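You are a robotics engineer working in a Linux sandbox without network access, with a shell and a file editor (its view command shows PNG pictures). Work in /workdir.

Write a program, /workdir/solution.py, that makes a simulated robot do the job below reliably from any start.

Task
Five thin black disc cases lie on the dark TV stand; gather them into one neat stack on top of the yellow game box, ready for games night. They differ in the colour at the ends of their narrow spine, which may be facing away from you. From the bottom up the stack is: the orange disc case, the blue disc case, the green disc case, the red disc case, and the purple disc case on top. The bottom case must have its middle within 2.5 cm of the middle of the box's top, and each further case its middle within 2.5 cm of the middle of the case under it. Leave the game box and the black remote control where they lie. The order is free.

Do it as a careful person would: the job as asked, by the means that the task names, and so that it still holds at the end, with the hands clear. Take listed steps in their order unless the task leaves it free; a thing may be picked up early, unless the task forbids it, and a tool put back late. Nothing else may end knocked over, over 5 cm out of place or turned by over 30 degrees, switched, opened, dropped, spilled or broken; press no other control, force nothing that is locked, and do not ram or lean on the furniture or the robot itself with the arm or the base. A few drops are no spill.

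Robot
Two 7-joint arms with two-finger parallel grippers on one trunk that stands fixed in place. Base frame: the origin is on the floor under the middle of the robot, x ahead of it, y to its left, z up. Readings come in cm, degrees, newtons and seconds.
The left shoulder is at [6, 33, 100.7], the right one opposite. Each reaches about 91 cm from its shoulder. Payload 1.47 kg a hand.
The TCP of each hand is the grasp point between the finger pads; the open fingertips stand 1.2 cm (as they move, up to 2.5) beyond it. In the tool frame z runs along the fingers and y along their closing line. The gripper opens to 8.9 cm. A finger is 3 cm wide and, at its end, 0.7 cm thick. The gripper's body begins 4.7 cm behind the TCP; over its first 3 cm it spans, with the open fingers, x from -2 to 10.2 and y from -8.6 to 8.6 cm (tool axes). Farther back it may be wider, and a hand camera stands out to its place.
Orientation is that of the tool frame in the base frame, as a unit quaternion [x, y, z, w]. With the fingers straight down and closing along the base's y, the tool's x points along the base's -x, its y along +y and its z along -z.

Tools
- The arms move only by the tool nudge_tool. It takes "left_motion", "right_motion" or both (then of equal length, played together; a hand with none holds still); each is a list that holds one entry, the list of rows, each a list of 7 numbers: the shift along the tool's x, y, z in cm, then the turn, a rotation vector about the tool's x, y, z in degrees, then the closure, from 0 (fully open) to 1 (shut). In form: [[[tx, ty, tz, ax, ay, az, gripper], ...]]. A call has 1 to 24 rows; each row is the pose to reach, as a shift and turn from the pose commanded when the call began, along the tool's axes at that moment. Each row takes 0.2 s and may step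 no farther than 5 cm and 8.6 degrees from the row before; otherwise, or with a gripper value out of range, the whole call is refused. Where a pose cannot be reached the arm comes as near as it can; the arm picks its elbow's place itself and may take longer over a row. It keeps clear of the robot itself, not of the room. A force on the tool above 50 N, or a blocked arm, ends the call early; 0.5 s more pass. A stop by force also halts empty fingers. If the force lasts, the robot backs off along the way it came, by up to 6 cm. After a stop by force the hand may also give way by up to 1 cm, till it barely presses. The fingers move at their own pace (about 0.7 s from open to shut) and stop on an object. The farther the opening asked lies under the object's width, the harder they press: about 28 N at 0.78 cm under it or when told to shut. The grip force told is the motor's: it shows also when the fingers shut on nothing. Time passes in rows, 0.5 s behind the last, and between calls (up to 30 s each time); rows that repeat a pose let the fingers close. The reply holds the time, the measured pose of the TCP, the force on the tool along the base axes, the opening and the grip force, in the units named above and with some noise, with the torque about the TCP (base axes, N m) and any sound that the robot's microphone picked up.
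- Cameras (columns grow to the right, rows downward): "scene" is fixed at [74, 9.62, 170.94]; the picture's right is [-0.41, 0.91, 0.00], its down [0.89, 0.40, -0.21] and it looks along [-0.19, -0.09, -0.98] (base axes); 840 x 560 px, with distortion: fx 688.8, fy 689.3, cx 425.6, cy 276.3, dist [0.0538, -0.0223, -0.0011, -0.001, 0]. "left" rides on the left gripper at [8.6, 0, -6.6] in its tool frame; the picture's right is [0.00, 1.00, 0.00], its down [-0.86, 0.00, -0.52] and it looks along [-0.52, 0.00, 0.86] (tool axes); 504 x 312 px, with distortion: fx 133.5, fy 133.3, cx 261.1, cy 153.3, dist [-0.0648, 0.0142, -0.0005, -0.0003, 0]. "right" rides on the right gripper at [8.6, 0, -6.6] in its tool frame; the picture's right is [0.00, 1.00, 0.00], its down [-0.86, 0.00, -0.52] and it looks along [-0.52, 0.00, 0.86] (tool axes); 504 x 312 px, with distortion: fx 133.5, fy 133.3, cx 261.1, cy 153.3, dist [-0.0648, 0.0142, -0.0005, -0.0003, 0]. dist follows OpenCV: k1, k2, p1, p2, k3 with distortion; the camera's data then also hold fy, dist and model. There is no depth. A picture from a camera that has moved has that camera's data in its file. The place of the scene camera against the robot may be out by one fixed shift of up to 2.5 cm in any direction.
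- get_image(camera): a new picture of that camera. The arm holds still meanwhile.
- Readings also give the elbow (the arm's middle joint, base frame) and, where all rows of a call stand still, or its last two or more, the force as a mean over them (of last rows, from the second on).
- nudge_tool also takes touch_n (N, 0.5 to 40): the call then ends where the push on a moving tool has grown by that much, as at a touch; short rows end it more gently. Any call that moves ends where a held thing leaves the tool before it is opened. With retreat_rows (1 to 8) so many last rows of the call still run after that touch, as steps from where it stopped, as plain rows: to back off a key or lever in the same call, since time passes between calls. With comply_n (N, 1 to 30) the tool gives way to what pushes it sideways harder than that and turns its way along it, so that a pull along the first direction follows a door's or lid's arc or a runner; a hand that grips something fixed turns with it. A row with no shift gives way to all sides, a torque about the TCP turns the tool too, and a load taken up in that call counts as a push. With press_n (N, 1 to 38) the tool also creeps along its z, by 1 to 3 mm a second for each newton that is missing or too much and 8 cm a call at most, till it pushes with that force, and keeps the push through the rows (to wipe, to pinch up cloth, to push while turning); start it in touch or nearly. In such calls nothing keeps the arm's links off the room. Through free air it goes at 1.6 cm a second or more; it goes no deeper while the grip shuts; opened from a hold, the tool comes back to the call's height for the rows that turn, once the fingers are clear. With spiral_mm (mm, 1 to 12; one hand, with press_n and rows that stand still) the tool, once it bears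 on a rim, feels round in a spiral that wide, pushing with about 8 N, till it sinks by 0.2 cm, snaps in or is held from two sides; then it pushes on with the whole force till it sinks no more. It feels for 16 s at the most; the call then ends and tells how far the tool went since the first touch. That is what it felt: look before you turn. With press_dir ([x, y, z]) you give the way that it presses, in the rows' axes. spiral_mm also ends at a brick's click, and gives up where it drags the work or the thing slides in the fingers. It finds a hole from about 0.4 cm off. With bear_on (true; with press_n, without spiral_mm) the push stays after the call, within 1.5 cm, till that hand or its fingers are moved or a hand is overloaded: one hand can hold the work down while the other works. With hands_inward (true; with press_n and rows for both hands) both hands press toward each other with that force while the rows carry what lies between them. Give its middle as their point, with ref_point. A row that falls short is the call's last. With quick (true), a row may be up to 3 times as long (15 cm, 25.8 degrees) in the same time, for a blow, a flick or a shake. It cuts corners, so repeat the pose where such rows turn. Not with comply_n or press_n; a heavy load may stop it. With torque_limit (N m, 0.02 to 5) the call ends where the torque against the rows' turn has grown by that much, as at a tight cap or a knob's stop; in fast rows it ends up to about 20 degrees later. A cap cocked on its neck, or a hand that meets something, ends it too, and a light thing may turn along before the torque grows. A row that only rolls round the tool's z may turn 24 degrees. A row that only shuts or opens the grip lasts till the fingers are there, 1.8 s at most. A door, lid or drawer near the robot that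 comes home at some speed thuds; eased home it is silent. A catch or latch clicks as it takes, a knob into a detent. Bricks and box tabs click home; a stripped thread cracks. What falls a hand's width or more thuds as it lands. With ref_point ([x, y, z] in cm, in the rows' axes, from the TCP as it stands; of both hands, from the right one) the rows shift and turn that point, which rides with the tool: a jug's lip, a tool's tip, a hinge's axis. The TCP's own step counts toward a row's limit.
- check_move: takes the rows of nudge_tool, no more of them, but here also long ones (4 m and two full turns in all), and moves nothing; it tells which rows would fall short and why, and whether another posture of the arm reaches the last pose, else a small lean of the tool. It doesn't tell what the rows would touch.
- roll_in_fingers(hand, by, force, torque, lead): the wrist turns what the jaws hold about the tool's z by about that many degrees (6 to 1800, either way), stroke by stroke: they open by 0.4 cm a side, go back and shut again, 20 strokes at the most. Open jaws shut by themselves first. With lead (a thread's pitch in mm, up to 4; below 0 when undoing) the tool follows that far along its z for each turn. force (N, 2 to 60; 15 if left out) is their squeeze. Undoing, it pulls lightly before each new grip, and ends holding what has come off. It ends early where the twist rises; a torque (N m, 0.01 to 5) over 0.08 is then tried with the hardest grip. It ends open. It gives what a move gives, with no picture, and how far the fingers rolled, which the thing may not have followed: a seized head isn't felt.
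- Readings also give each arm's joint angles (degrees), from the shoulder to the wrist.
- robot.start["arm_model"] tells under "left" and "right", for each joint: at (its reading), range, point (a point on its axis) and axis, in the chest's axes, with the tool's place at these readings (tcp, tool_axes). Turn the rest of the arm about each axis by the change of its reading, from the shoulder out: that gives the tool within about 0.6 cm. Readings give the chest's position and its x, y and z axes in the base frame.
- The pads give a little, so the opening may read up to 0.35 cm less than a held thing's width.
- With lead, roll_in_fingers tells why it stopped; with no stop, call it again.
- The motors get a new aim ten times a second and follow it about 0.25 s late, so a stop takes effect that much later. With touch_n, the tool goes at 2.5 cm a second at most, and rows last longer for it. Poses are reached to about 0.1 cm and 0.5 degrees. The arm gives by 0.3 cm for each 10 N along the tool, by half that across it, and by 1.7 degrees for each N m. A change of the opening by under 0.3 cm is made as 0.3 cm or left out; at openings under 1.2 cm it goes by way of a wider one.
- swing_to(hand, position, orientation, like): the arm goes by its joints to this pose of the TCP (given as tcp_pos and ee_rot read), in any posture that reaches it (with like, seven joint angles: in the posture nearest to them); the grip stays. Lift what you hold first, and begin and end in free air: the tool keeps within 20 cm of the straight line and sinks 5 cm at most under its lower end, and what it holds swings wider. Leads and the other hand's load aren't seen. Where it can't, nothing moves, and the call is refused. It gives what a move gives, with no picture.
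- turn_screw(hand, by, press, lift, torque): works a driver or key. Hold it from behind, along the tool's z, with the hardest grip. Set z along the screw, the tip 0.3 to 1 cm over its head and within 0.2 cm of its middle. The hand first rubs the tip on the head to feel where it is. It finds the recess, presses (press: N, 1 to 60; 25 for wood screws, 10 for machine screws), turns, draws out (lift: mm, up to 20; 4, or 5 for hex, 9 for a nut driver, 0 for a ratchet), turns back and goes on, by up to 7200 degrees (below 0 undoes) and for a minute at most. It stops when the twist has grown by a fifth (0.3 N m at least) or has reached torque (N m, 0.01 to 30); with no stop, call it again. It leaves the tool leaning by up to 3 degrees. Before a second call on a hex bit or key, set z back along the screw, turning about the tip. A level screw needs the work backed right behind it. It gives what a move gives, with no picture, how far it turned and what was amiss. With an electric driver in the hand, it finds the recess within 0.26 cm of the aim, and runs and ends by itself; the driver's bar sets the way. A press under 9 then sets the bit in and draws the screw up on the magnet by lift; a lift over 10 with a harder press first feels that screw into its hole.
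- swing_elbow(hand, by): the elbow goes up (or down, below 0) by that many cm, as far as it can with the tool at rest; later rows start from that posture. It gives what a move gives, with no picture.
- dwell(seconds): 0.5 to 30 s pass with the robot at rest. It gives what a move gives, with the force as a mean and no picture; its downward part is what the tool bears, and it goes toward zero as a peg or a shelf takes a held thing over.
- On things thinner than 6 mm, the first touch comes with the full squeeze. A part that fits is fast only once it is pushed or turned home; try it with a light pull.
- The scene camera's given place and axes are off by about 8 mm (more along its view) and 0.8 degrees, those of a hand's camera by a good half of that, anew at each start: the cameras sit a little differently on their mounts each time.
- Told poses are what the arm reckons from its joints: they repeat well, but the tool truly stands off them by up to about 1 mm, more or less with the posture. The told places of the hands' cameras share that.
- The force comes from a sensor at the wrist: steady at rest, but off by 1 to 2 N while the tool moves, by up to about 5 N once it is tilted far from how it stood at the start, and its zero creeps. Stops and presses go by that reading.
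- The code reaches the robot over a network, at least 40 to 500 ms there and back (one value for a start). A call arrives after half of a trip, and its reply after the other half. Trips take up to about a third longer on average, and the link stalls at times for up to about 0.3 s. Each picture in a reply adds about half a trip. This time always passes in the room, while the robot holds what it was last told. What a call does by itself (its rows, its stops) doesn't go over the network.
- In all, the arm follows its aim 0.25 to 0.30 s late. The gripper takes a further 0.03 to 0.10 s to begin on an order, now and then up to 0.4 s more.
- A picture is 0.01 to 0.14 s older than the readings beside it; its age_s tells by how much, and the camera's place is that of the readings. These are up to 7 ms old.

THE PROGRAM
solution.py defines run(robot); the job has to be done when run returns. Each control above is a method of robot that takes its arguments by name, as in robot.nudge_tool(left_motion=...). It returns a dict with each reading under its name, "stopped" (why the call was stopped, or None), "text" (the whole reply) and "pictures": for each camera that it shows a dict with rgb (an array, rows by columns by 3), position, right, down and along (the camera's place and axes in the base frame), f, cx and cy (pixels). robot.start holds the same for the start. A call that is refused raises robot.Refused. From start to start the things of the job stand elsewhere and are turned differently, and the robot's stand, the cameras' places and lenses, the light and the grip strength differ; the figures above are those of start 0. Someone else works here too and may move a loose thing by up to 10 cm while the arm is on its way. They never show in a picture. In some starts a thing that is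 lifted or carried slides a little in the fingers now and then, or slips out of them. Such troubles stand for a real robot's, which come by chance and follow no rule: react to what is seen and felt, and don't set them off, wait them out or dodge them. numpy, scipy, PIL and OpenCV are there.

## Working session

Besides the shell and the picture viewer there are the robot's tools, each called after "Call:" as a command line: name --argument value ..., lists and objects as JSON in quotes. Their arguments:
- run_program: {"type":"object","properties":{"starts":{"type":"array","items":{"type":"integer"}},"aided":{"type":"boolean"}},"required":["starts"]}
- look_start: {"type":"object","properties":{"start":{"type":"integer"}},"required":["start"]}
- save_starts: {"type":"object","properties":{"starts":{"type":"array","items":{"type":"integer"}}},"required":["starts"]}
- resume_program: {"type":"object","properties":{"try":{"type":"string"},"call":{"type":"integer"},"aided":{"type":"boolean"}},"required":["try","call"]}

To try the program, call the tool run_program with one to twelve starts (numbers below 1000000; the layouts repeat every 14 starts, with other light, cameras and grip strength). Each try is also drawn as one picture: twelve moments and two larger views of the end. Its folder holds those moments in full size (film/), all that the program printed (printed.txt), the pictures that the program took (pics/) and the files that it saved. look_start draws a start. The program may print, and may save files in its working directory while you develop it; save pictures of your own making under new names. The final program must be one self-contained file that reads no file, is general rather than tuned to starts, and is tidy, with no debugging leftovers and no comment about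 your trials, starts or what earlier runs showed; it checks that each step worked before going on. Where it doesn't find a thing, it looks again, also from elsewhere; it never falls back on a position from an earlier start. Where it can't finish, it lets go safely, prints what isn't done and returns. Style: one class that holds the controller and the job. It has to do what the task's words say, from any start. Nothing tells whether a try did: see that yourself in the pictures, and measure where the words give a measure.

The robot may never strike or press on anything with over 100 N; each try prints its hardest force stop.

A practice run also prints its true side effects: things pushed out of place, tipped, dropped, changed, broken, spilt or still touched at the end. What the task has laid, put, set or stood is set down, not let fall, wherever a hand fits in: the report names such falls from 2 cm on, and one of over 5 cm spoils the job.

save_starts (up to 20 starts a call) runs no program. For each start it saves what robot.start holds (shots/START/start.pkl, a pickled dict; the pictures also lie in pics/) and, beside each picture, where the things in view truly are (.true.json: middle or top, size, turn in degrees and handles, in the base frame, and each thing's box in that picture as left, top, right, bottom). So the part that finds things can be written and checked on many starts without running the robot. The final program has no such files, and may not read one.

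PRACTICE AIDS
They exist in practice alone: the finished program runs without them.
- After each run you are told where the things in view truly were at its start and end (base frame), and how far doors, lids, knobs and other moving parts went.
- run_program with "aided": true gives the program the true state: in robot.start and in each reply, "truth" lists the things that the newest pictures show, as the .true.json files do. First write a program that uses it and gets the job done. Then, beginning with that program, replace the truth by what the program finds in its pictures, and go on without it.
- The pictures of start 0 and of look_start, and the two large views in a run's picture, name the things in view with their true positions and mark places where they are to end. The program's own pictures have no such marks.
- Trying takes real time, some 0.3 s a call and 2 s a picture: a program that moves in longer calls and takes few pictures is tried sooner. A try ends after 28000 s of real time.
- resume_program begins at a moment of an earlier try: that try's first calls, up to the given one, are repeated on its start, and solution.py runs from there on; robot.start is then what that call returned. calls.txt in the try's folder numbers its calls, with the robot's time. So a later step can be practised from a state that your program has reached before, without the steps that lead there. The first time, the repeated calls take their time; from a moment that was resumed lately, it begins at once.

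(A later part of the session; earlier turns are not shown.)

```bash
cd /workdir && cat solution.py | sed -n 480,952p
```

```text
        return pic

    def survey(self, attempt):
        """Finds the stand, the box and the five cases, and brings the cameras into line with each other."""
        for hand, side in SIDE.items():
            self.move(hand, np.array([40, (22 + 15 * (attempt % 2)) * side, self.tcp(hand)[2]]), grip=OPEN, exact=False)
        self.fixes, self.notes = {camera: np.zeros(6) for camera in CAMERAS}, []
        scene = self.shoot('scene')
        table = self.guess_height(scene)
        box, share = self.find_box(scene, table)
        if share < 0.6:
            raise RuntimeError('the game box is not in sight')
        self.table = table
        self.note(scene, 0, box)
        poses = list(self.calibrate([box]))
        poses += self.find_cases(scene, self.table + CASE[2])[:len(ORDER)]
        if len(poses) == 1:
            raise RuntimeError('no disc case is in sight')
        for thing in range(1, len(poses)):
            self.note(scene, thing, poses[thing])
        front, middle = min(pose[0] for pose in poses[1:]), np.mean([pose[1] for pose in poses[1:]])

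        facing, above = [], []
        for hand, side in SIDE.items():
            self.move(hand, np.array([max(front - 16, 40), middle / 2 + 19 * side, self.table + 20.5]))
            facing.append(self.shoot(hand))
        for ahead, aside in ((-3, 18), (-3, -18), (2, 38), (2, -38), (8, 15), (8, -15)):
            if len(above) >= 2 and len(poses) > len(ORDER):
                break
            pic = self.view_from([front + ahead, middle / 2 + aside, self.table + 22.5], 65 if ahead < 5 else 40)
            above.append(pic)
            below = pic['at'][:2]
            for pose in self.find_cases(pic, self.table + CASE[2], below - [15, 28], below + 28, 4, 1.1):
                apart = [np.linalg.norm(pose[:2] - known[:2]) for known in poses]
                if min(apart) > 11 and len(poses) <= len(ORDER):
                    poses.append(pose)
                    self.note(pic, len(poses) - 1, pose)
                elif min(apart[1:]) < 5:
                    self.note(pic, 1 + np.argmin(apart[1:]), pose)
        if len(poses) <= len(ORDER):
            raise RuntimeError(f'only {len(poses) - 1} disc cases were found')

        for last in (False, True):
            poses, self.notes = self.calibrate(poses), []
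            for pic in [scene] + facing + above:
                pic['at'], pic['axes'] = self.corrected(pic, self.fixes[pic['name']])
                for thing, pose in enumerate(poses):
                    if not last and (pic is scene or abs(pose[1] - pic['at'][1]) < 28):
                        self.note(pic, thing, pose)
        self.box, cases = poses[0], poses[1:]
        for pic in above[:2]:
            if max(self.fit(pic, pose, CASE, self.table + CASE[2], (0.5,))[1] for pose in cases) < 0.6:
                raise RuntimeError('the cameras do not agree')
        self.edge = self.find_edge([scene] + above[:2], cases)
        self.lanes = cases[:, 1].min(), cases[:, 1].max()
        self.name_cases(cases, facing + above)
        for hand in SIDE:
            self.park(hand)

    def name_cases(self, cases, pics):
        """Tells the cases apart by their spines, looking at both ends of any that stays unclear."""
        def read(pic):
            return np.array([self.spine_votes(pic, pose, self.table + CASE[2]) for pose in cases])

        def judge():
            colours = linear_sum_assignment(votes, maximize=True)[1]
            own = votes[range(len(cases)), colours]
            return colours, own < np.maximum(0.35, 0.65 * votes.sum(1))

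        votes = sum(read(pic) for pic in pics)
        colours, unclear = judge()
        for ahead, pitch in ((15, 50), (-16, 35), (18, 55)):
            for case, pose in enumerate(cases):
                if unclear[case] and unclear.sum() > 1:
                    spot = pose[:2] + ahead * self.sides(self.skew(pose))[0]
                    spot = [max(spot[0], 41), np.clip(spot[1], -48, 48), self.table + 13]
                    votes += read(self.view_from(spot, pitch, np.clip(self.skew(pose), -45, 45)))
                    colours, unclear = judge()
        if unclear.sum() > 1:
            raise RuntimeError("the spines' colours could not be read")
        self.cases = {ORDER[colour]: pose for colour, pose in zip(colours, cases)}

    def lies_loose(self, pose):
        return np.linalg.norm(pose[:2] - self.box[:2]) > 8 and pose[0] > self.edge_x(pose[1]) - 2

    def track(self, pic, colour, reach=12, turns=SMALL_TURN, top=None):
        """Finds a case anew near its last place. Returns whether it was seen."""
        last, yaw = self.cases[colour][:2], self.cases[colour][2]
        found = self.find_cases(pic, top or self.top_of(colour), last - reach, last + reach, 3, 1.1, yaw + turns)
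        if colour not in self.stack and top is None:
            others = [pose[:2] for name, pose in self.cases.items() if name != colour]
            found = [pose for pose in found
                     if self.lies_loose(pose) and np.linalg.norm(pose[:2] - others, axis=1).min() > 3]
        if found:
            self.cases[colour] = found[0]
        return bool(found)

    def track_box(self, pic):
        """Follows the box, with what lies on it, if it has been moved."""
        box, share = self.find_box(pic, self.table)
        in_place = self.fit(pic, self.box, BOX, self.table + BOX[2], (0.5,))[1]
        if share > in_place + 0.2 and np.linalg.norm(box[:2] - self.box[:2]) > 1:
            for colour in self.stack:
                self.cases[colour] = self.cases[colour] + np.r_[box[:2] - self.box[:2], 0]
            self.box = box

    def review(self):
        """Finds the box, the stack and the loose cases anew. Returns the colours seen and how many lie loose."""
        pic = self.shoot('scene')
        self.track_box(pic)
        seen = set(colour for colour in self.stack[-1:] if self.track(pic, colour, 8))
        found = [pose for pose in self.find_cases(pic, self.table + CASE[2]) if self.lies_loose(pose)]
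        loose = ORDER[len(self.stack):]
        if loose and found:
            apart = [[np.linalg.norm(pose[:2] - self.cases[colour][:2]) for pose in found] for colour in loose]
            for i, j in zip(*linear_sum_assignment(np.sqrt(apart))):
                self.cases[loose[i]] = found[j]
                seen.add(loose[i])
        return seen, len(found)

    def search(self, colour):
        """Looks for a case with both arms out of the picture, then with the hands' cameras."""
        for hand in SIDE:
            self.park(hand)
        if colour in self.review()[0]:
            return True
        x, y = self.cases[colour][:2]
        for aside in (0, 15, -15):
            spot = [min(x - 4, 66), np.clip(y + aside, -42, 42), self.table + 22]
            if self.track(self.view_from(spot, 50), colour, 25, ANY_TURN):
                return True
        return False

    # ---- Sliding a case with the fingertips ----

    def overhang(self, pose):
        return self.edge_x(pose[1]) - pose[0] + CASE[0] / 2

    @staticmethod
    def skew(pose):
        return (pose[2] + 90) % 180 - 90

    def can_be_pinched(self, pose):
        return abs(self.overhang(pose) - OVERHANG) < 0.75 and abs(self.skew(pose)) < 7

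    def overlap(self, places, yaw, other, size):
        """How deep a case at each of these places would cut into another block."""
        mine, theirs = self.sides(yaw), self.sides(other[2])
        axes = np.vstack([mine, theirs])
        reach = np.abs(axes @ mine.T) @ CASE[:2] / 2 + np.abs(axes @ theirs.T) @ size[:2] / 2
        return np.maximum(np.min(reach + 0.4 - np.abs((places - other[:2]) @ axes.T), axis=1), 0)

    def route(self, colour):
        """The corners of a case's way: to its place on the stack, or past the others to the edge."""
        pose = self.cases[colour]
        if colour in self.stack:
            return [self.goal(self.stack.index(colour))]
        blocks = [(self.box, BOX)] + [(other, CASE) for name, other in self.cases.items() if name != colour]
        lanes = np.clip(pose[1] + np.arange(-30, 31), self.lanes[0] - 0.5, self.lanes[1] + 0.5)
        tries = []
        for lane in lanes:
            end = np.array([self.edge_x(lane) + CASE[0] / 2 - OVERHANG, lane])
            for corners in ([end], [np.array([pose[0], lane]), end], [np.array([pose[0] - 4, lane]), end]):
                legs = list(zip([pose[:2]] + corners, corners))
                places = np.vstack([np.linspace(a, b, 20 // len(legs)) for a, b in legs])
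                cost = sum(1 + np.linalg.norm(b - a) for a, b in legs) + 50 * max(end[0] - places[:, 0].min(), 0)
                cost += 3 * sum(self.overlap(places, pose[2], *block).sum() for block in blocks)
                cost += 20 * sum(self.overlap(end[None], 0, *block)[0] for block in blocks)
                tries.append((cost, corners))
        return min(tries, key=lambda item: item[0])[1]

    def press_point(self, colour, pitch):
        """Where the TCP goes so that the tips bear on a well supported part of the case."""
        middle = self.cases[colour][:2]
        if colour in self.stack:
            middle = (middle + self.route(colour)[0]) / 2
        return middle + [1.5 if pitch > 50 else -2, 0]

    def feel(self, hand, aim, lowest):
        """Goes down at that place until the fingertips bear lightly. Returns whether they do."""
        touched = self.move(hand, np.r_[aim, lowest], step=0.3, touch=3)
        if touched:
            self.move(hand, self.tcp(hand) - [0, 0, 0.2])
        return touched

    def recount(self, hand):
        """Takes the number of stacked cases from the height at which the fingertips bear on the stack."""
        count = round((self.tcp(hand)[2] - PRESS_HEIGHT - self.table - BOX[2]) / CASE[2])
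        if count != len(self.stack):
            self.stack = ORDER[:max(count, 0)]
            raise RuntimeError(f'the stack is felt to hold {count} cases')

    def press(self, hand, colour, axes, pitch):
        """Sets both fingertips lightly on a case, following a loose one if it has been moved."""
        expected = self.top_of(colour) + PRESS_HEIGHT
        hover = max(self.table + 15, expected + 5)
        for _ in range(5):
            aim = self.press_point(colour, pitch)
            self.move(hand, np.r_[aim, hover], axes, grip=SPREAD)
            touched = self.move(hand, np.r_[aim, expected + 4], axes, step=1, touch=4)
            if colour in self.stack:
                self.feel(hand, aim, expected - 3.5)
                self.recount(hand)
                return
            if not touched and not self.track(self.shoot(hand), colour):
                self.move(hand, np.r_[aim, hover + 3], axes)
                if not self.track(self.shoot(hand), colour, 15, ANY_TURN) and pitch > 50:
                    raise RuntimeError(f'the {colour} case is not where it was')
            if np.linalg.norm(self.press_point(colour, pitch) - aim) < 1 and self.feel(hand, aim, expected - 0.8):
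                higher = self.tcp(hand)[2] - expected
                if not self.felt and pitch > 50 and abs(higher) < 0.75:
                    self.table, self.felt = self.table + higher, True
                return
            self.move(hand, np.r_[aim, hover], axes)
        raise RuntimeError(f'the fingertips found no hold on the {colour} case')

    def lay_flat(self, hand, colour):
        """Draws a case that leans on something toward the edge, bit by bit, till it lies flat."""
        flat = self.top_of(colour) + PRESS_HEIGHT
        for _ in range(12):
            if self.tcp(hand)[2] < flat + 0.75 or self.overhang(self.cases[colour]) > OVERHANG - 1:
                break
            self.move(hand, self.tcp(hand) - [1, 0, 0])
            self.cases[colour] = self.cases[colour] - [1, 0, 0]
            self.feel(hand, self.tcp(hand)[:2], flat - 0.8)

    def slide(self, colour):
        """Slides a case along its route, and turns it toward square, under the fingertips."""
        pose = self.cases[colour]
        hand = self.hand_for(pose[1])
        pitch = 65 if pose[0] < 69 else 30
        heading = np.clip(self.skew(pose), -40, 40) / 2 * (abs(self.skew(pose)) > 3)
        axes, end_axes = self.frame(pitch, heading=heading), self.frame(pitch, heading=-heading)
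        aim, height = self.press_point(colour, pitch), self.top_of(colour) + PRESS_HEIGHT
        way = [(np.array([45 if pitch > 50 else 55, 0.8 * pose[1], self.table + 22]), axes),
               (np.r_[aim, max(self.table + 15, height + 5)], axes), (np.r_[aim, height], axes)]
        way += [(np.r_[corner + aim - pose[:2], height], end_axes) for corner in self.route(colour)]
        self.swing(hand, way + [(way[-1][0] + [-3, 0, 6], end_axes)], STEEP)
        self.press(hand, colour, axes, pitch)
        self.lay_flat(hand, colour)

        corners = self.route(colour)
        lever = (self.tcp(hand)[:2] - self.cases[colour][:2]) @ self.sides(-2 * heading)
        for corner in corners:
            self.move(hand, np.r_[corner + lever, self.tcp(hand)[2]], end_axes, step=1.5)
        self.cases[colour] = np.r_[corners[-1], self.cases[colour][2] - 2 * heading]
        self.move(hand, self.tcp(hand) + [0, 0, 2], end_axes)
        self.move(hand, np.r_[corners[-1] - [3 if pitch > 50 else 9, 0], self.table + 18.5], self.frame(pitch))
        seen = colour in self.stack or self.track(self.shoot(hand), colour, turns=ANY_TURN if heading else SMALL_TURN)
        self.withdraw(hand)
        if not seen and not self.search(colour):
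            raise RuntimeError(f'the {colour} case cannot be found')

    # ---- Carrying a case ----

    def setback(self, hand, aside):
        """How far short of its goal the next case is set down, for the hand to clear what is below.

        `aside` is how far left of the case's middle the fingers hold it.
        """
        layer = len(self.stack)
        goal, (pose, size) = self.goal(layer), self.support(layer)
        spots = np.stack(np.meshgrid(np.linspace(-0.5, 0.5, 49), np.linspace(-0.5, 0.5, 25)), -1).reshape(-1, 2)
        x, y = (pose[:2] + (spots * size[:2]) @ self.sides(pose[2]) - goal - [0, aside]).T
        outward = y * SIDE[hand]
        room = np.r_[x[np.abs(y) < 2], x[(outward > -3) & (outward < 11)] + 7]
        return max(0, BITE - CASE[0] / 2 + 0.7 - room.min(initial=9))

    def check_colour(self, pic, colour):
        """Renames two cases, and raises, if this spine plainly has another loose case's colour."""
        votes = self.spine_votes(pic, self.cases[colour], self.top_of(colour))
        shown = ORDER[np.argmax(votes)]
        if shown != colour and shown not in self.stack and votes.max() > max(0.4, 0.8 * votes.sum()):
            self.cases[colour], self.cases[shown] = self.cases[shown], self.cases[colour]
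            raise RuntimeError(f'the case taken for {colour} is {shown}')

    def pinch(self, colour):
        """Takes an overhanging case by its faces and lifts it. Returns the hand."""
        hand = self.hand_for(self.cases[colour][1])
        aside = min(np.arange(-3.5, 3.6, 0.5), key=lambda a: self.setback(hand, a) + 0.3 * abs(a))

        def grasp():
            pose = self.cases[colour]
            front = pose[0] - CASE[0] / 2 - aside * np.tan(np.radians(self.skew(pose)))
            tips = min(front + BITE, self.edge_x(pose[1] + aside) - 0.8)
            return np.array([tips - TIP, pose[1] + aside, self.table + CASE[2] / 2])

        flat, carrying, entering = self.level(hand), self.level(hand, 4), self.level(hand, 16)
        at, (before, down) = grasp(), self.places(hand, np.array([CASE[0] / 2 - BITE + TIP, -aside]))
        way = [(np.array([at[0] + 4, 0.7 * at[1], self.table + 18]), self.level(hand, 5)),
               (at + [-3.5, 0, 7], self.level(hand, 12)), (at + [-3.5, 0, 0.8], self.level(hand, 24)),
               (at + [-1, 0, 0.4], entering), (at, flat), (at + [0, 0, 7], flat), (before, carrying), (down, carrying)]
        self.swing(hand, way, LEVEL)
        self.move(hand, *way[1], grip=READY)
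        self.move(hand, *way[2], step=2)
        self.track(self.shoot('scene'), colour)
        self.check_colour(self.shoot(hand), colour)
        if np.linalg.norm(grasp() - at) > 1.5 or abs(self.overhang(self.cases[colour]) - OVERHANG) > 1.1:
            raise RuntimeError(f'the {colour} case has been moved')
        at = (at + grasp()) / 2
        if self.move(hand, at + [-1, 0, 0.4], entering, step=1, touch=4) or self.move(hand, at, flat, step=1, touch=4):
            raise RuntimeError(f'the fingers met something at the {colour} case')
        self.set_grip(hand, SHUT)
        if not self.holds_case(hand):
            raise RuntimeError(f'the fingers missed the {colour} case')
        self.picked_at, lead = at, self.cases[colour] - np.r_[at[:2], 0]
        self.carry(hand, colour, lead, at + [0, 0, 7], flat, 2)
        return hand

    def places(self, hand, lead):
        """TCP places before the stack and at set-down, for a case whose middle lies `lead` from the TCP."""
        layer = len(self.stack)
        top = self.table + BOX[2] + layer * CASE[2]
        short = self.setback(hand, -lead[1]) + CASE[0] / 2 - BITE + TIP - lead[0]
        below, size = self.support(layer)
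        borne = np.min(size[:2] / 2 / (np.abs(self.sides(below[2])[:, 0]) + 1e-6))
        x, y = self.goal(layer) - [np.clip(short, 0, borne - 2.3), 0] - lead[:2]
        return np.array([min(x - 12, self.edge_x(y) + 4), y, top + 3.2]), np.array([x, y, top + CASE[2] / 2 + 0.95])

    def carry(self, hand, colour, lead, position, axes, step, touch=None):
        """Moves with a case in the hand, keeping track of where it is."""
        try:
            self.move(hand, position, axes, step=step, touch=touch)
        finally:
            self.cases[colour] = lead + np.r_[self.tcp(hand)[:2], 0]
        if not self.holds_case(hand):
            raise RuntimeError(f'the {colour} case slipped out of the fingers')

    def lead_of(self, hand, colour, pic=None, reach=4):
        """The held case's pose from the TCP; found anew in a picture, as it may slide in the fingers."""
        last = self.cases[colour]
        if pic and self.track(pic, colour, reach, top=self.tcp(hand)[2] + 0.25):
            if np.linalg.norm(self.cases[colour][:2] - last[:2]) > reach:
                self.cases[colour] = last
        return self.cases[colour] - np.r_[self.tcp(hand)[:2], 0]

    def set_down(self, hand, colour):
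        """Lowers the held case onto the stack, a little short of its place."""
        axes = self.level(hand, 4)
        lead = self.lead_of(hand, colour)
        self.carry(hand, colour, lead, self.places(hand, lead)[0], axes, 3)
        pic = self.shoot('scene')
        self.track_box(pic)
        for below in self.stack[-1:]:
            if self.track(pic, below, 8) and self.misplaced(below, 2.3):
                raise RuntimeError(f'the {below} case has been moved')
        lead = self.lead_of(hand, colour, pic)
        self.carry(hand, colour, lead, self.places(hand, lead)[1] + [0, 0, 1.5], axes, 2)
        slid = self.lead_of(hand, colour, self.shoot('scene'), 1.8)
        if np.linalg.norm(slid[:2] - lead[:2]) > 0.5:
            lead = slid
            self.carry(hand, colour, lead, self.places(hand, lead)[1] + [0, 0, 1.5], axes, 1)
        self.carry(hand, colour, lead, self.places(hand, lead)[1], axes, 0.3, touch=3)

    def let_go(self, hand, colour):
        """Opens, takes the lower finger down off the case, backs out and shuts on nothing."""
        axes = self.level(hand, 4)
        self.set_grip(hand, RELEASE)
        self.stack.append(colour)
        if self.move(hand, self.tcp(hand) - [0, 0, 0.7], axes, step=0.2, touch=3):
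            self.move(hand, self.tcp(hand) + [0, 0, 0.2], axes)
        self.move(hand, self.tcp(hand) - [BITE + 2, 0, 0], axes, step=1.5)
        self.move(hand, self.tcp(hand) + [0, 0, 0.5], axes)
        self.set_grip(hand, SHUT)
        if self.holds_case(hand):
            raise RuntimeError(f'the {self.stack.pop()} case has come back with the fingers')

    def push_flush(self, hand, colour):
        """Pushes the top case home by its near side with shut fingertips."""
        axes, layer = self.level(hand, 10), len(self.stack) - 1
        end = np.array([self.goal(layer)[0] - CASE[0] / 2 - TIP, self.cases[colour][1], self.top_of(colour)])
        self.move(hand, np.r_[min(self.tcp(hand)[0], end[0] - 1), end[1:]], axes)
        self.move(hand, end, axes, step=0.6, touch=4)
        self.cases[colour][0] = max(self.cases[colour][0], self.tcp(hand)[0] + TIP + CASE[0] / 2)
        self.move(hand, self.tcp(hand) + [-6, 0, 3], axes)
        self.move(hand, np.array([self.edge_x(end[1]) - 3, end[1] + 10 * SIDE[hand], self.table + 18]), axes)

    # ---- The job ----

    def misplaced(self, colour, by):
        """Whether a stacked case's middle lies farther than that off the middle below it."""
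        return np.linalg.norm(self.cases[colour][:2] - self.support(self.stack.index(colour))[0][:2]) > by

    def needs_centring(self, colour):
        untidy = self.misplaced(colour, 1.7) or abs(self.skew(self.cases[colour])) > 15
        return self.misplaced(colour, 2.2) or untidy and self.centrings[colour] < 3

    def try_stack_for(self, colour):
        """Centres a lost case that may have fallen short onto the stack; the touch tells if it has."""
        if np.linalg.norm(self.cases[colour][:2] - self.box[:2]) > 15:
            raise RuntimeError(f'the {colour} case cannot be found')
        goal = self.goal(len(self.stack))
        self.stack.append(colour)
        self.cases[colour] = np.r_[goal - [5.5, 0], 0]
        if not self.track(self.shoot('scene'), colour, 4):
            self.cases[colour] = np.r_[goal, 0]
        self.slide(colour)

    def advance(self):
        """Checks the stack and does the next step. Returns True once the job is seen to be done."""
        seen, loose = self.review()
        for colour in self.stack[-1:]:
            if colour not in seen and not self.search(colour):
                raise RuntimeError(f'the {colour} case cannot be found')
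            in_doubt = loose + len(self.stack) > len(ORDER) and not self.centrings[colour]
            if in_doubt or self.needs_centring(colour):
                print(f'Feeling for the {colour} case and centring it.')
                self.centrings[colour] += 1
                self.slide(colour)
                return False
        if len(self.stack) == len(ORDER):
            return True
        colour = ORDER[len(self.stack)]
        if colour not in seen and not self.search(colour):
            self.try_stack_for(colour)
            return False
        for _ in range(6):
            if self.can_be_pinched(self.cases[colour]):
                hand = self.pinch(colour)
                self.set_down(hand, colour)
                self.let_go(hand, colour)
                self.push_flush(hand, colour)
                print(f'The {colour} case is on the stack.')
                return False
            self.slide(colour)
        raise RuntimeError(f'the {colour} case would not slide to the edge')

    def recover(self):
        """Puts a held case back where it was taken, and draws the hands back."""
        for hand in sorted(set(SIDE) - self.parked):
            if self.holds_case(hand):
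                above = np.r_[self.picked_at[:2], max(self.tcp(hand)[2] + 1, self.picked_at[2] + 7)]
                self.move(hand, np.r_[self.tcp(hand)[:2], above[2]], self.level(hand), step=2)
                self.move(hand, above, step=3)
                self.move(hand, self.picked_at, step=0.8, touch=4)
                self.cases[ORDER[len(self.stack)]] = np.r_[self.picked_at[:2] + [CASE[0] / 2 - BITE + TIP, 0], 0]
            self.set_grip(hand, READY)
            if self.edge is not None:
                self.withdraw(hand)

    def run(self):
        troubles = (RuntimeError, self.robot.Refused)
        done, setbacks = False, 0
        for _ in range(30):
            try:
                if setbacks:
                    self.recover()
                if not self.cases:
                    self.survey(setbacks)
                done, setbacks = self.advance(), 0
            except troubles as trouble:
                print(f'Setback: {trouble}.')
                setbacks += 1
            if done or setbacks == 5:
                break
        try:
            if setbacks:
                self.recover()
            for hand in SIDE if self.cases else ():
                self.park(hand)
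        except troubles as trouble:
            print(f'The hands could not be parked: {trouble}.')
        left = ORDER[len(self.stack):]
        if done:
            print('Done: all five cases are stacked on the box.')
        elif left:
            print(f"Not done: not stacked are {', '.join(left)}.")
        else:
            print('Not done: the top case is not seen in its place.')


def run(robot):
    CaseStacker(robot).run()
```

Call:
run_program --starts '[100,101,102,103,104,105,106]'

```text
start 100: the program ran to its end; ended at 412 s after 228 calls; force stops 0; side effects: none; picture: runs/020_start100/film.png
truly, at the start (base frame, cm): disc case middle [58.0, 1.7, 68.3], turned 90.0 degrees; board game box middle [75.6, 3.4, 70.1], turned 68.0 degrees; disc case middle [58.0, 20.7, 68.3], turned 90.0 degrees; disc case middle [58.0, -17.3, 68.3], turned 90.0 degrees; disc case middle [58.0, -35.3, 68.3], turned -90.0 degrees; disc case middle [58.0, 38.7, 68.3], turned 90.0 degrees; remote control middle [82.0, -25.0, 68.5], turned -90.0 degrees
truly, at the end (base frame, cm): disc case middle [75.7, 3.5, 73.3], turned 166.0 degrees; board game box middle [75.6, 3.4, 70.1], turned 68.0 degrees; disc case middle [75.9, 3.7, 74.7], turned 142.0 degrees; disc case middle [75.8, 3.7, 76.1], turned 108.0 degrees; disc case middle [75.9, 3.3, 77.5], turned 102.0 degrees; disc case middle [75.7, 3.4, 78.9], turned 102.0 degrees
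truly, parts that move: backup battery power button slides from 0 (shut) to 3 (open) mm: -0 at the start, -0 to -0 on the way, -0 at the end; router front aerial turns from 0 (shut) to 75 (open) degrees: 0 at the start, 0 to 0 on the way, 0 at the end; backup battery test button slides from 0 (shut) to 3 (open) mm: -0 at the start, -0 to -0 on the way, -0 at the end
The orange case is on the stack.
The blue case is on the stack.
The green case is on the stack.
The red case is on the stack.
The purple case is on the stack.
Done: all five cases are stacked on the box.

start 101: the program ran to its end; ended at 346 s after 216 calls; force stops 0; side effects: none; picture: runs/020_start101/film.png
truly, at the start (base frame, cm): disc case middle [58.0, -3.3, 68.3], turned 90.0 degrees; board game box middle [79.0, -2.0, 70.1], turned 142.0 degrees; disc case middle [58.0, 15.7, 68.3], turned 90.0 degrees; disc case middle [58.0, -22.3, 68.3], turned 90.0 degrees; disc case middle [58.0, -40.3, 68.3], turned -90.0 degrees; disc case middle [58.0, 33.7, 68.3], turned 90.0 degrees; remote control middle [82.0, -30.0, 68.5], turned -90.0 degrees
truly, at the end (base frame, cm): disc case middle [79.0, -2.0, 73.3], turned -117.0 degrees; board game box middle [79.0, -2.0, 70.1], turned 142.0 degrees; disc case middle [79.2, -1.9, 74.7], turned -115.0 degrees; disc case middle [79.1, -2.0, 76.1], turned -113.0 degrees; disc case middle [79.1, -2.5, 77.5], turned -110.0 degrees; disc case middle [78.5, -1.6, 78.9], turned -110.0 degrees
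truly, parts that move: router front aerial turns from 0 (shut) to 75 (open) degrees: 0 at the start, 0 to 0 on the way, 0 at the end; router power button slides from 0 (shut) to 3 (open) mm: -0 at the start, -0 to -0 on the way, -0 at the end; router pairing button slides from 0 (shut) to 3 (open) mm: -0 at the start, -0 to -0 on the way, -0 at the end; backup battery power button slides from 0 (shut) to 3 (open) mm: -0 at the start, -0 to -0 on the way, -0 at the end; backup battery test button slides from 0 (shut) to 3 (open) mm: -0 at the start, -0 to -0 on the way, -0 at the end
The orange case is on the stack.
The blue case is on the stack.
The green case is on the stack.
The red case is on the stack.
The purple case is on the stack.
Done: all five cases are stacked on the box.

start 102: the program ran to its end; ended at 354 s after 215 calls; force stops 0; side effects: none; picture: runs/020_start102/film.png
truly, at the start (base frame, cm): disc case middle [58.0, 1.8, 68.3], turned 90.0 degrees; board game box middle [81.3, 6.2, 70.1], turned -132.0 degrees; disc case middle [58.0, 20.8, 68.3], turned 90.0 degrees; disc case middle [58.0, -17.2, 68.3], turned 90.0 degrees; disc case middle [58.0, -35.3, 68.3], turned -90.0 degrees; disc case middle [58.0, 38.8, 68.3], turned 90.0 degrees
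truly, at the end (base frame, cm): disc case middle [81.2, 6.2, 73.3], turned -67.0 degrees; board game box middle [81.3, 6.2, 70.1], turned -132.0 degrees; disc case middle [81.4, 6.3, 74.7], turned -68.0 degrees; disc case middle [81.6, 6.4, 76.1], turned -66.0 degrees; disc case middle [81.3, 6.3, 77.5], turned -64.0 degrees; disc case middle [81.1, 6.3, 78.9], turned -64.0 degrees
truly, parts that move: router front aerial turns from 0 (shut) to 75 (open) degrees: 0 at the start, 0 to 0 on the way, 0 at the end; backup battery power button slides from 0 (shut) to 3 (open) mm: -0 at the start, -0 to -0 on the way, -0 at the end; backup battery test button slides from 0 (shut) to 3 (open) mm: -0 at the start, -0 to -0 on the way, -0 at the end
The orange case is on the stack.
The blue case is on the stack.
The green case is on the stack.
The red case is on the stack.
The purple case is on the stack.
Done: all five cases are stacked on the box.

start 103: the program ran to its end; ended at 352 s after 217 calls; force stops 0; side effects: none; picture: runs/020_start103/film.png
truly, at the start (base frame, cm): disc case middle [63.0, -3.3, 68.3], turned 90.0 degrees; board game box middle [80.8, -1.2, 70.1], turned 104.0 degrees; disc case middle [63.0, 15.7, 68.3], turned 90.0 degrees; disc case middle [63.0, -22.3, 68.3], turned 90.0 degrees; disc case middle [63.0, -40.3, 68.3], turned -90.0 degrees; disc case middle [63.0, 33.7, 68.3], turned 90.0 degrees; remote control middle [87.0, -30.0, 68.5], turned -90.0 degrees
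truly, at the end (base frame, cm): disc case middle [80.8, -1.1, 73.3], turned -32.0 degrees; board game box middle [80.8, -1.2, 70.1], turned 104.0 degrees; disc case middle [80.9, -1.1, 74.7], turned -44.0 degrees; disc case middle [80.8, -0.9, 76.1], turned -9.0 degrees; disc case middle [80.8, -1.2, 77.5], turned 20.0 degrees; disc case middle [80.6, -1.1, 78.9], turned 20.0 degrees
truly, parts that move: router front aerial turns from 0 (shut) to 75 (open) degrees: 0 at the start, 0 to 0 on the way, 0 at the end; router power button slides from 0 (shut) to 3 (open) mm: -0 at the start, -0 to -0 on the way, -0 at the end; router pairing button slides from 0 (shut) to 3 (open) mm: -0 at the start, -0 to -0 on the way, -0 at the end; backup battery power button slides from 0 (shut) to 3 (open) mm: -0 at the start, -0 to -0 on the way, -0 at the end; backup battery test button slides from 0 (shut) to 3 (open) mm: -0 at the start, -0 to -0 on the way, -0 at the end
The orange case is on the stack.
The blue case is on the stack.
The green case is on the stack.
The red case is on the stack.
The purple case is on the stack.
Done: all five cases are stacked on the box.

start 104: the program ran to its end; ended at 360 s after 215 calls; force stops 0; side effects: none; picture: runs/020_start104/film.png
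truly, at the start (base frame, cm): disc case middle [63.0, 1.8, 68.3], turned 90.0 degrees; board game box middle [80.1, 6.3, 70.1], turned -72.0 degrees; disc case middle [63.0, 20.8, 68.3], turned 90.0 degrees; disc case middle [63.0, -17.2, 68.3], turned 90.0 degrees; disc case middle [63.0, -35.3, 68.3], turned -90.0 degrees; disc case middle [63.0, 38.8, 68.3], turned 90.0 degrees
truly, at the end (base frame, cm): disc case middle [80.1, 6.2, 73.3], turned -83.0 degrees; board game box middle [80.1, 6.3, 70.1], turned -72.0 degrees; disc case middle [80.0, 6.3, 74.7], turned -98.0 degrees; disc case middle [80.1, 6.5, 76.1], turned -98.0 degrees; disc case middle [80.1, 6.2, 77.5], turned -98.0 degrees; disc case middle [80.0, 6.4, 78.9], turned -98.0 degrees
truly, parts that move: router front aerial turns from 0 (shut) to 75 (open) degrees: 0 at the start, 0 to 0 on the way, 0 at the end; backup battery power button slides from 0 (shut) to 3 (open) mm: -0 at the start, -0 to -0 on the way, -0 at the end; backup battery test button slides from 0 (shut) to 3 (open) mm: -0 at the start, -0 to -0 on the way, -0 at the end
The orange case is on the stack.
The blue case is on the stack.
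The green case is on the stack.
The red case is on the stack.
The purple case is on the stack.
Done: all five cases are stacked on the box.

start 105: the program ran to its end; ended at 452 s after 219 calls; force stops 0; side effects: none; picture: runs/020_start105/film.png
truly, at the start (base frame, cm): disc case middle [58.0, 6.7, 68.3], turned 90.0 degrees; board game box middle [87.5, 9.2, 70.1], turned 63.0 degrees; disc case middle [58.0, 25.7, 68.3], turned 90.0 degrees; disc case middle [58.0, -12.3, 68.3], turned 90.0 degrees; disc case middle [58.0, -30.3, 68.3], turned -90.0 degrees; disc case middle [58.0, 43.7, 68.3], turned 90.0 degrees; remote control middle [82.0, -20.0, 68.5], turned -90.0 degrees
truly, at the end (base frame, cm): disc case middle [87.2, 9.4, 73.3], turned 6.0 degrees; board game box middle [87.5, 9.2, 70.1], turned 63.0 degrees; disc case middle [87.4, 9.3, 74.7], turned -114.0 degrees; disc case middle [87.3, 9.2, 76.1], turned -113.0 degrees; disc case middle [87.5, 9.2, 77.5], turned -112.0 degrees; disc case middle [87.2, 9.6, 78.9], turned -112.0 degrees
truly, parts that move: router front aerial turns from 0 (shut) to 75 (open) degrees: 0 at the start, 0 to 0 on the way, 0 at the end; backup battery power button slides from 0 (shut) to 3 (open) mm: -0 at the start, -0 to -0 on the way, -0 at the end; backup battery test button slides from 0 (shut) to 3 (open) mm: -0 at the start, -0 to -0 on the way, -0 at the end
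The orange case is on the stack.
The blue case is on the stack.
The green case is on the stack.
The red case is on the stack.
The purple case is on the stack.
Done: all five cases are stacked on the box.

start 106: the program ran to its end; ended at 404 s after 229 calls; force stops 0; side effects: none; picture: runs/020_start106/film.png
truly, at the start (base frame, cm): disc case middle [58.0, 1.7, 68.3], turned 90.0 degrees; board game box middle [77.4, 4.0, 70.1], turned 67.0 degrees; disc case middle [58.0, 20.7, 68.3], turned 90.0 degrees; disc case middle [58.0, -17.3, 68.3], turned 90.0 degrees; disc case middle [58.0, -35.3, 68.3], turned -90.0 degrees; disc case middle [58.0, 38.7, 68.3], turned 90.0 degrees; remote control middle [82.0, -25.0, 68.5], turned -90.0 degrees
truly, at the end (base frame, cm): disc case middle [77.5, 4.0, 73.3], turned -104.0 degrees; board game box middle [77.4, 4.0, 70.1], turned 67.0 degrees; disc case middle [77.5, 4.0, 74.7], turned -93.0 degrees; disc case middle [77.6, 4.1, 76.1], turned -92.0 degrees; disc case middle [77.5, 4.1, 77.5], turned -91.0 degrees; disc case middle [77.4, 4.2, 78.9], turned -91.0 degrees
truly, parts that move: router front aerial turns from 0 (shut) to 75 (open) degrees: 0 at the start, 0 to 0 on the way, 0 at the end; backup battery power button slides from 0 (shut) to 3 (open) mm: -0 at the start, -0 to -0 on the way, -0 at the end; backup battery test button slides from 0 (shut) to 3 (open) mm: -0 at the start, -0 to -0 on the way, -0 at the end
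The orange case is on the stack.
The blue case is on the stack.
The green case is on the stack.
The red case is on the stack.
The purple case is on the stack.
Done: all five cases are stacked on the box.
```

View /workdir/runs/020_start105/film.png

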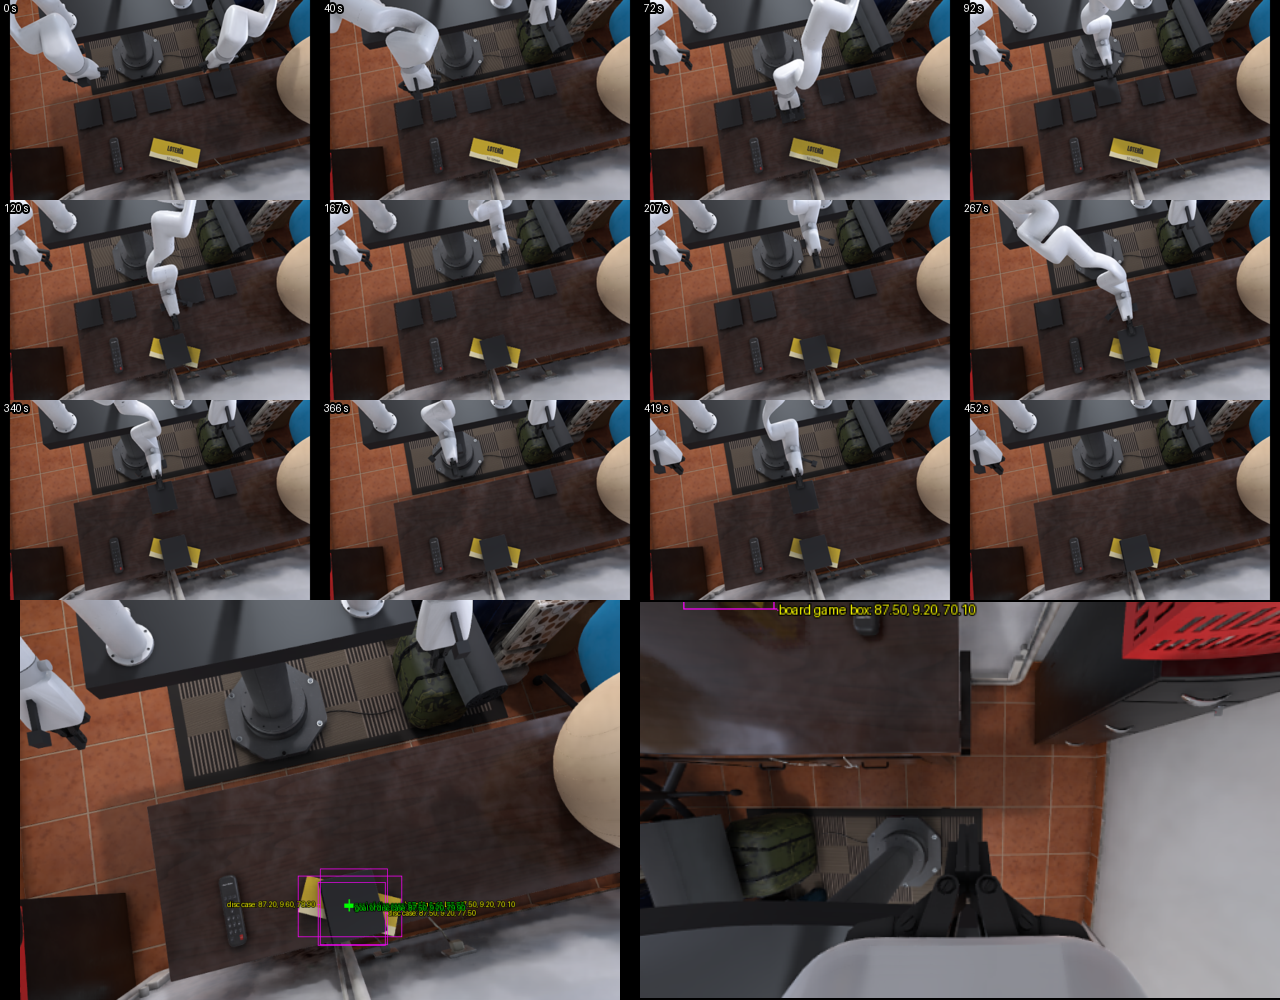

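Call:
run_program --starts '[107,108,109,110,111,112,113]'

```text
start 107: the program ran to its end; ended at 365 s after 218 calls; force stops 0; side effects: none; picture: runs/021_start107/film.png
truly, at the start (base frame, cm): disc case middle [58.0, -3.2, 68.3], turned 90.0 degrees; board game box middle [79.6, 1.1, 70.1], turned -76.0 degrees; disc case middle [58.0, 15.8, 68.3], turned 90.0 degrees; disc case middle [58.0, -22.2, 68.3], turned 90.0 degrees; disc case middle [58.0, -40.3, 68.3], turned -90.0 degrees; disc case middle [58.0, 33.8, 68.3], turned 90.0 degrees
truly, at the end (base frame, cm): disc case middle [79.6, 1.1, 73.3], turned -161.0 degrees; board game box middle [79.6, 1.1, 70.1], turned -76.0 degrees; disc case middle [80.3, 1.2, 74.7], turned -164.0 degrees; disc case middle [79.8, 1.0, 76.1], turned -137.0 degrees; disc case middle [79.8, 1.0, 77.5], turned -101.0 degrees; disc case middle [79.6, 1.3, 78.9], turned -101.0 degrees
truly, parts that move: router front aerial turns from 0 (shut) to 75 (open) degrees: 0 at the start, 0 to 0 on the way, 0 at the end; backup battery power button slides from 0 (shut) to 3 (open) mm: -0 at the start, -0 to -0 on the way, -0 at the end; router power button slides from 0 (shut) to 3 (open) mm: -0 at the start, -0 to -0 on the way, -0 at the end; router pairing button slides from 0 (shut) to 3 (open) mm: -0 at the start, -0 to -0 on the way, -0 at the end; router rear aerial turns from 0 (shut) to 75 (open) degrees: 0 at the start, 0 to 0 on the way, 0 at the end; backup battery test button slides from 0 (shut) to 3 (open) mm: -0 at the start, -0 to -0 on the way, -0 at the end
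The orange case is on the stack.
The blue case is on the stack.
The green case is on the stack.
The red case is on the stack.
The purple case is on the stack.
Done: all five cases are stacked on the box.

start 108: the program ran to its end; ended at 419 s after 216 calls; force stops 0; side effects: none; picture: runs/021_start108/film.png
truly, at the start (base frame, cm): disc case middle [63.0, 6.7, 68.3], turned 90.0 degrees; board game box middle [81.7, 11.2, 70.1], turned 74.0 degrees; disc case middle [63.0, 25.7, 68.3], turned 90.0 degrees; disc case middle [63.0, -12.3, 68.3], turned 90.0 degrees; disc case middle [63.0, -30.3, 68.3], turned -90.0 degrees; disc case middle [63.0, 43.7, 68.3], turned 90.0 degrees; remote control middle [87.0, -20.0, 68.5], turned -90.0 degrees
truly, at the end (base frame, cm): disc case middle [81.8, 11.2, 73.3], turned 163.0 degrees; board game box middle [81.7, 11.2, 70.1], turned 74.0 degrees; disc case middle [82.0, 11.3, 74.7], turned 136.0 degrees; disc case middle [81.8, 11.1, 76.1], turned 107.0 degrees; disc case middle [81.8, 11.0, 77.5], turned 111.0 degrees; disc case middle [81.8, 11.4, 78.9], turned 111.0 degrees
truly, parts that move: router front aerial turns from 0 (shut) to 75 (open) degrees: 0 at the start, 0 to 0 on the way, 0 at the end; backup battery power button slides from 0 (shut) to 3 (open) mm: -0 at the start, -0 to -0 on the way, -0 at the end; backup battery test button slides from 0 (shut) to 3 (open) mm: -0 at the start, -0 to -0 on the way, -0 at the end
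The orange case is on the stack.
The blue case is on the stack.
The green case is on the stack.
The red case is on the stack.
The purple case is on the stack.
Done: all five cases are stacked on the box.

start 109: the program ran to its end; ended at 359 s after 231 calls; force stops 0; side effects: none; picture: runs/021_start109/film.png
truly, at the start (base frame, cm): disc case middle [58.0, -3.3, 68.3], turned 90.0 degrees; board game box middle [74.3, -0.3, 70.1], turned -93.0 degrees; disc case middle [58.0, 15.7, 68.3], turned 90.0 degrees; disc case middle [58.0, -22.3, 68.3], turned 90.0 degrees; disc case middle [58.0, -40.3, 68.3], turned -90.0 degrees; disc case middle [58.0, 33.7, 68.3], turned 90.0 degrees; remote control middle [82.0, -30.0, 68.5], turned -90.0 degrees
truly, at the end (base frame, cm): disc case middle [74.7, -0.2, 73.3], turned 179.0 degrees; board game box middle [74.3, -0.3, 70.1], turned -93.0 degrees; disc case middle [74.8, -0.1, 74.7], turned 178.0 degrees; disc case middle [74.9, -0.2, 76.1], turned 176.0 degrees; disc case middle [74.8, -0.1, 77.5], turned 177.0 degrees; disc case middle [74.7, -0.2, 78.9], turned 177.0 degrees
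truly, parts that move: router front aerial turns from 0 (shut) to 75 (open) degrees: 0 at the start, 0 to 0 on the way, 0 at the end; router power button slides from 0 (shut) to 3 (open) mm: -0 at the start, -0 to -0 on the way, -0 at the end; router pairing button slides from 0 (shut) to 3 (open) mm: -0 at the start, -0 to -0 on the way, -0 at the end; router rear aerial turns from 0 (shut) to 75 (open) degrees: 0 at the start, 0 to 0 on the way, 0 at the end; backup battery power button slides from 0 (shut) to 3 (open) mm: -0 at the start, -0 to -0 on the way, -0 at the end; backup battery test button slides from 0 (shut) to 3 (open) mm: -0 at the start, -0 to -0 on the way, -0 at the end
The orange case is on the stack.
The blue case is on the stack.
The green case is on the stack.
The red case is on the stack.
The purple case is on the stack.
Done: all five cases are stacked on the box.

start 110: the program ran to its end; ended at 349 s after 175 calls; force stops 0; side effects: none; picture: runs/021_start110/film.png
truly, at the start (base frame, cm): disc case middle [63.0, -3.3, 68.3], turned 90.0 degrees; board game box middle [81.4, -0.3, 70.1], turned -78.0 degrees; disc case middle [63.0, 15.7, 68.3], turned 90.0 degrees; disc case middle [63.0, -22.3, 68.3], turned 90.0 degrees; disc case middle [63.0, -40.3, 68.3], turned -90.0 degrees; disc case middle [63.0, 33.7, 68.3], turned 90.0 degrees
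truly, at the end (base frame, cm): disc case middle [67.9, -7.3, 68.3], turned 103.0 degrees; board game box middle [81.4, -0.3, 70.1], turned -78.0 degrees; disc case middle [63.0, 15.7, 68.3], turned 90.0 degrees; disc case middle [63.0, -22.3, 68.3], turned 90.0 degrees; disc case middle [63.0, -40.3, 68.3], turned -90.0 degrees; disc case middle [63.0, 33.7, 68.3], turned 90.0 degrees
Setback: the fingertips found no hold on the orange case.
Setback: the fingertips found no hold on the orange case.
Setback: the fingertips found no hold on the orange case.
Setback: the fingertips found no hold on the orange case.
Setback: the fingertips found no hold on the orange case.
Not done: not stacked are orange, blue, green, red, purple.

start 111: the program ran to its end; ended at 391 s after 215 calls; force stops 0; side effects: none; picture: runs/021_start111/film.png
truly, at the start (base frame, cm): disc case middle [58.0, 1.8, 68.3], turned 90.0 degrees; board game box middle [76.8, 3.1, 70.1], turned 78.0 degrees; disc case middle [58.0, 20.8, 68.3], turned 90.0 degrees; disc case middle [58.0, -17.2, 68.3], turned 90.0 degrees; disc case middle [58.0, -35.3, 68.3], turned -90.0 degrees; disc case middle [58.0, 38.8, 68.3], turned 90.0 degrees
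truly, at the end (base frame, cm): disc case middle [77.0, 2.9, 73.3], turned 168.0 degrees; board game box middle [76.8, 3.1, 70.1], turned 78.0 degrees; disc case middle [77.2, 2.8, 74.7], turned 172.0 degrees; disc case middle [77.2, 2.7, 76.1], turned -179.0 degrees; disc case middle [77.2, 2.9, 77.5], turned -170.0 degrees; disc case middle [77.1, 3.1, 78.9], turned -170.0 degrees
truly, parts that move: router front aerial turns from 0 (shut) to 75 (open) degrees: 0 at the start, 0 to 0 on the way, 0 at the end; backup battery power button slides from 0 (shut) to 3 (open) mm: -0 at the start, -0 to -0 on the way, -0 at the end; backup battery test button slides from 0 (shut) to 3 (open) mm: -0 at the start, -0 to -0 on the way, -0 at the end; router power button slides from 0 (shut) to 3 (open) mm: -0 at the start, -0 to -0 on the way, -0 at the end
The orange case is on the stack.
The blue case is on the stack.
The green case is on the stack.
The red case is on the stack.
The purple case is on the stack.
Done: all five cases are stacked on the box.

start 112: the program ran to its end; ended at 546 s after 286 calls; force stops 0; side effects: none; picture: runs/021_start112/film.png
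truly, at the start (base frame, cm): disc case middle [63.0, 1.7, 68.3], turned 90.0 degrees; board game box middle [84.0, 3.5, 70.1], turned 117.0 degrees; disc case middle [63.0, 20.7, 68.3], turned 90.0 degrees; disc case middle [63.0, -17.3, 68.3], turned 90.0 degrees; disc case middle [63.0, -35.3, 68.3], turned -90.0 degrees; disc case middle [63.0, 38.7, 68.3], turned 90.0 degrees; remote control middle [87.0, -25.0, 68.5], turned -90.0 degrees
truly, at the end (base frame, cm): disc case middle [83.9, 3.2, 73.3], turned 27.0 degrees; board game box middle [84.0, 3.5, 70.1], turned 117.0 degrees; disc case middle [83.9, 3.2, 74.7], turned 27.0 degrees; disc case middle [83.8, 3.2, 76.1], turned 28.0 degrees; disc case middle [83.8, 2.9, 77.5], turned 25.0 degrees; disc case middle [83.7, 3.3, 78.9], turned 25.0 degrees
truly, parts that move: router front aerial turns from 0 (shut) to 75 (open) degrees: 0 at the start, 0 to 0 on the way, 0 at the end; power strip switch slides from 0 (shut) to 12 (open) mm: 12 at the start, 12 to 12 on the way, 12 at the end; backup battery power button slides from 0 (shut) to 3 (open) mm: -0 at the start, -0 to -0 on the way, -0 at the end; backup battery test button slides from 0 (shut) to 3 (open) mm: -0 at the start, -0 to -0 on the way, -0 at the end
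Setback: the cameras do not agree.
The orange case is on the stack.
The blue case is on the stack.
The green case is on the stack.
The red case is on the stack.
The purple case is on the stack.
Done: all five cases are stacked on the box.

start 113: the program ran to its end; ended at 369 s after 215 calls; force stops 0; side effects: none; picture: runs/021_start113/film.png
truly, at the start (base frame, cm): disc case middle [58.0, 1.7, 68.3], turned 90.0 degrees; board game box middle [82.4, 4.2, 70.1], turned 41.0 degrees; disc case middle [58.0, 20.7, 68.3], turned 90.0 degrees; disc case middle [58.0, -17.3, 68.3], turned 90.0 degrees; disc case middle [58.0, -35.3, 68.3], turned -90.0 degrees; disc case middle [58.0, 38.7, 68.3], turned 90.0 degrees; remote control middle [82.0, -25.0, 68.5], turned -90.0 degrees
truly, at the end (base frame, cm): disc case middle [82.4, 4.1, 73.3], turned -133.0 degrees; board game box middle [82.4, 4.2, 70.1], turned 41.0 degrees; disc case middle [82.5, 4.3, 74.7], turned -134.0 degrees; disc case middle [82.5, 4.2, 76.1], turned -134.0 degrees; disc case middle [82.6, 4.3, 77.5], turned -134.0 degrees; disc case middle [82.4, 4.1, 78.9], turned -134.0 degrees
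truly, parts that move: router front aerial turns from 0 (shut) to 75 (open) degrees: 0 at the start, 0 to 0 on the way, 0 at the end; backup battery power button slides from 0 (shut) to 3 (open) mm: -0 at the start, -0 to -0 on the way, -0 at the end; backup battery test button slides from 0 (shut) to 3 (open) mm: -0 at the start, -0 to -0 on the way, -0 at the end
The orange case is on the stack.
The blue case is on the stack.
The green case is on the stack.
The red case is on the stack.
The purple case is on the stack.
Done: all five cases are stacked on the box.
```

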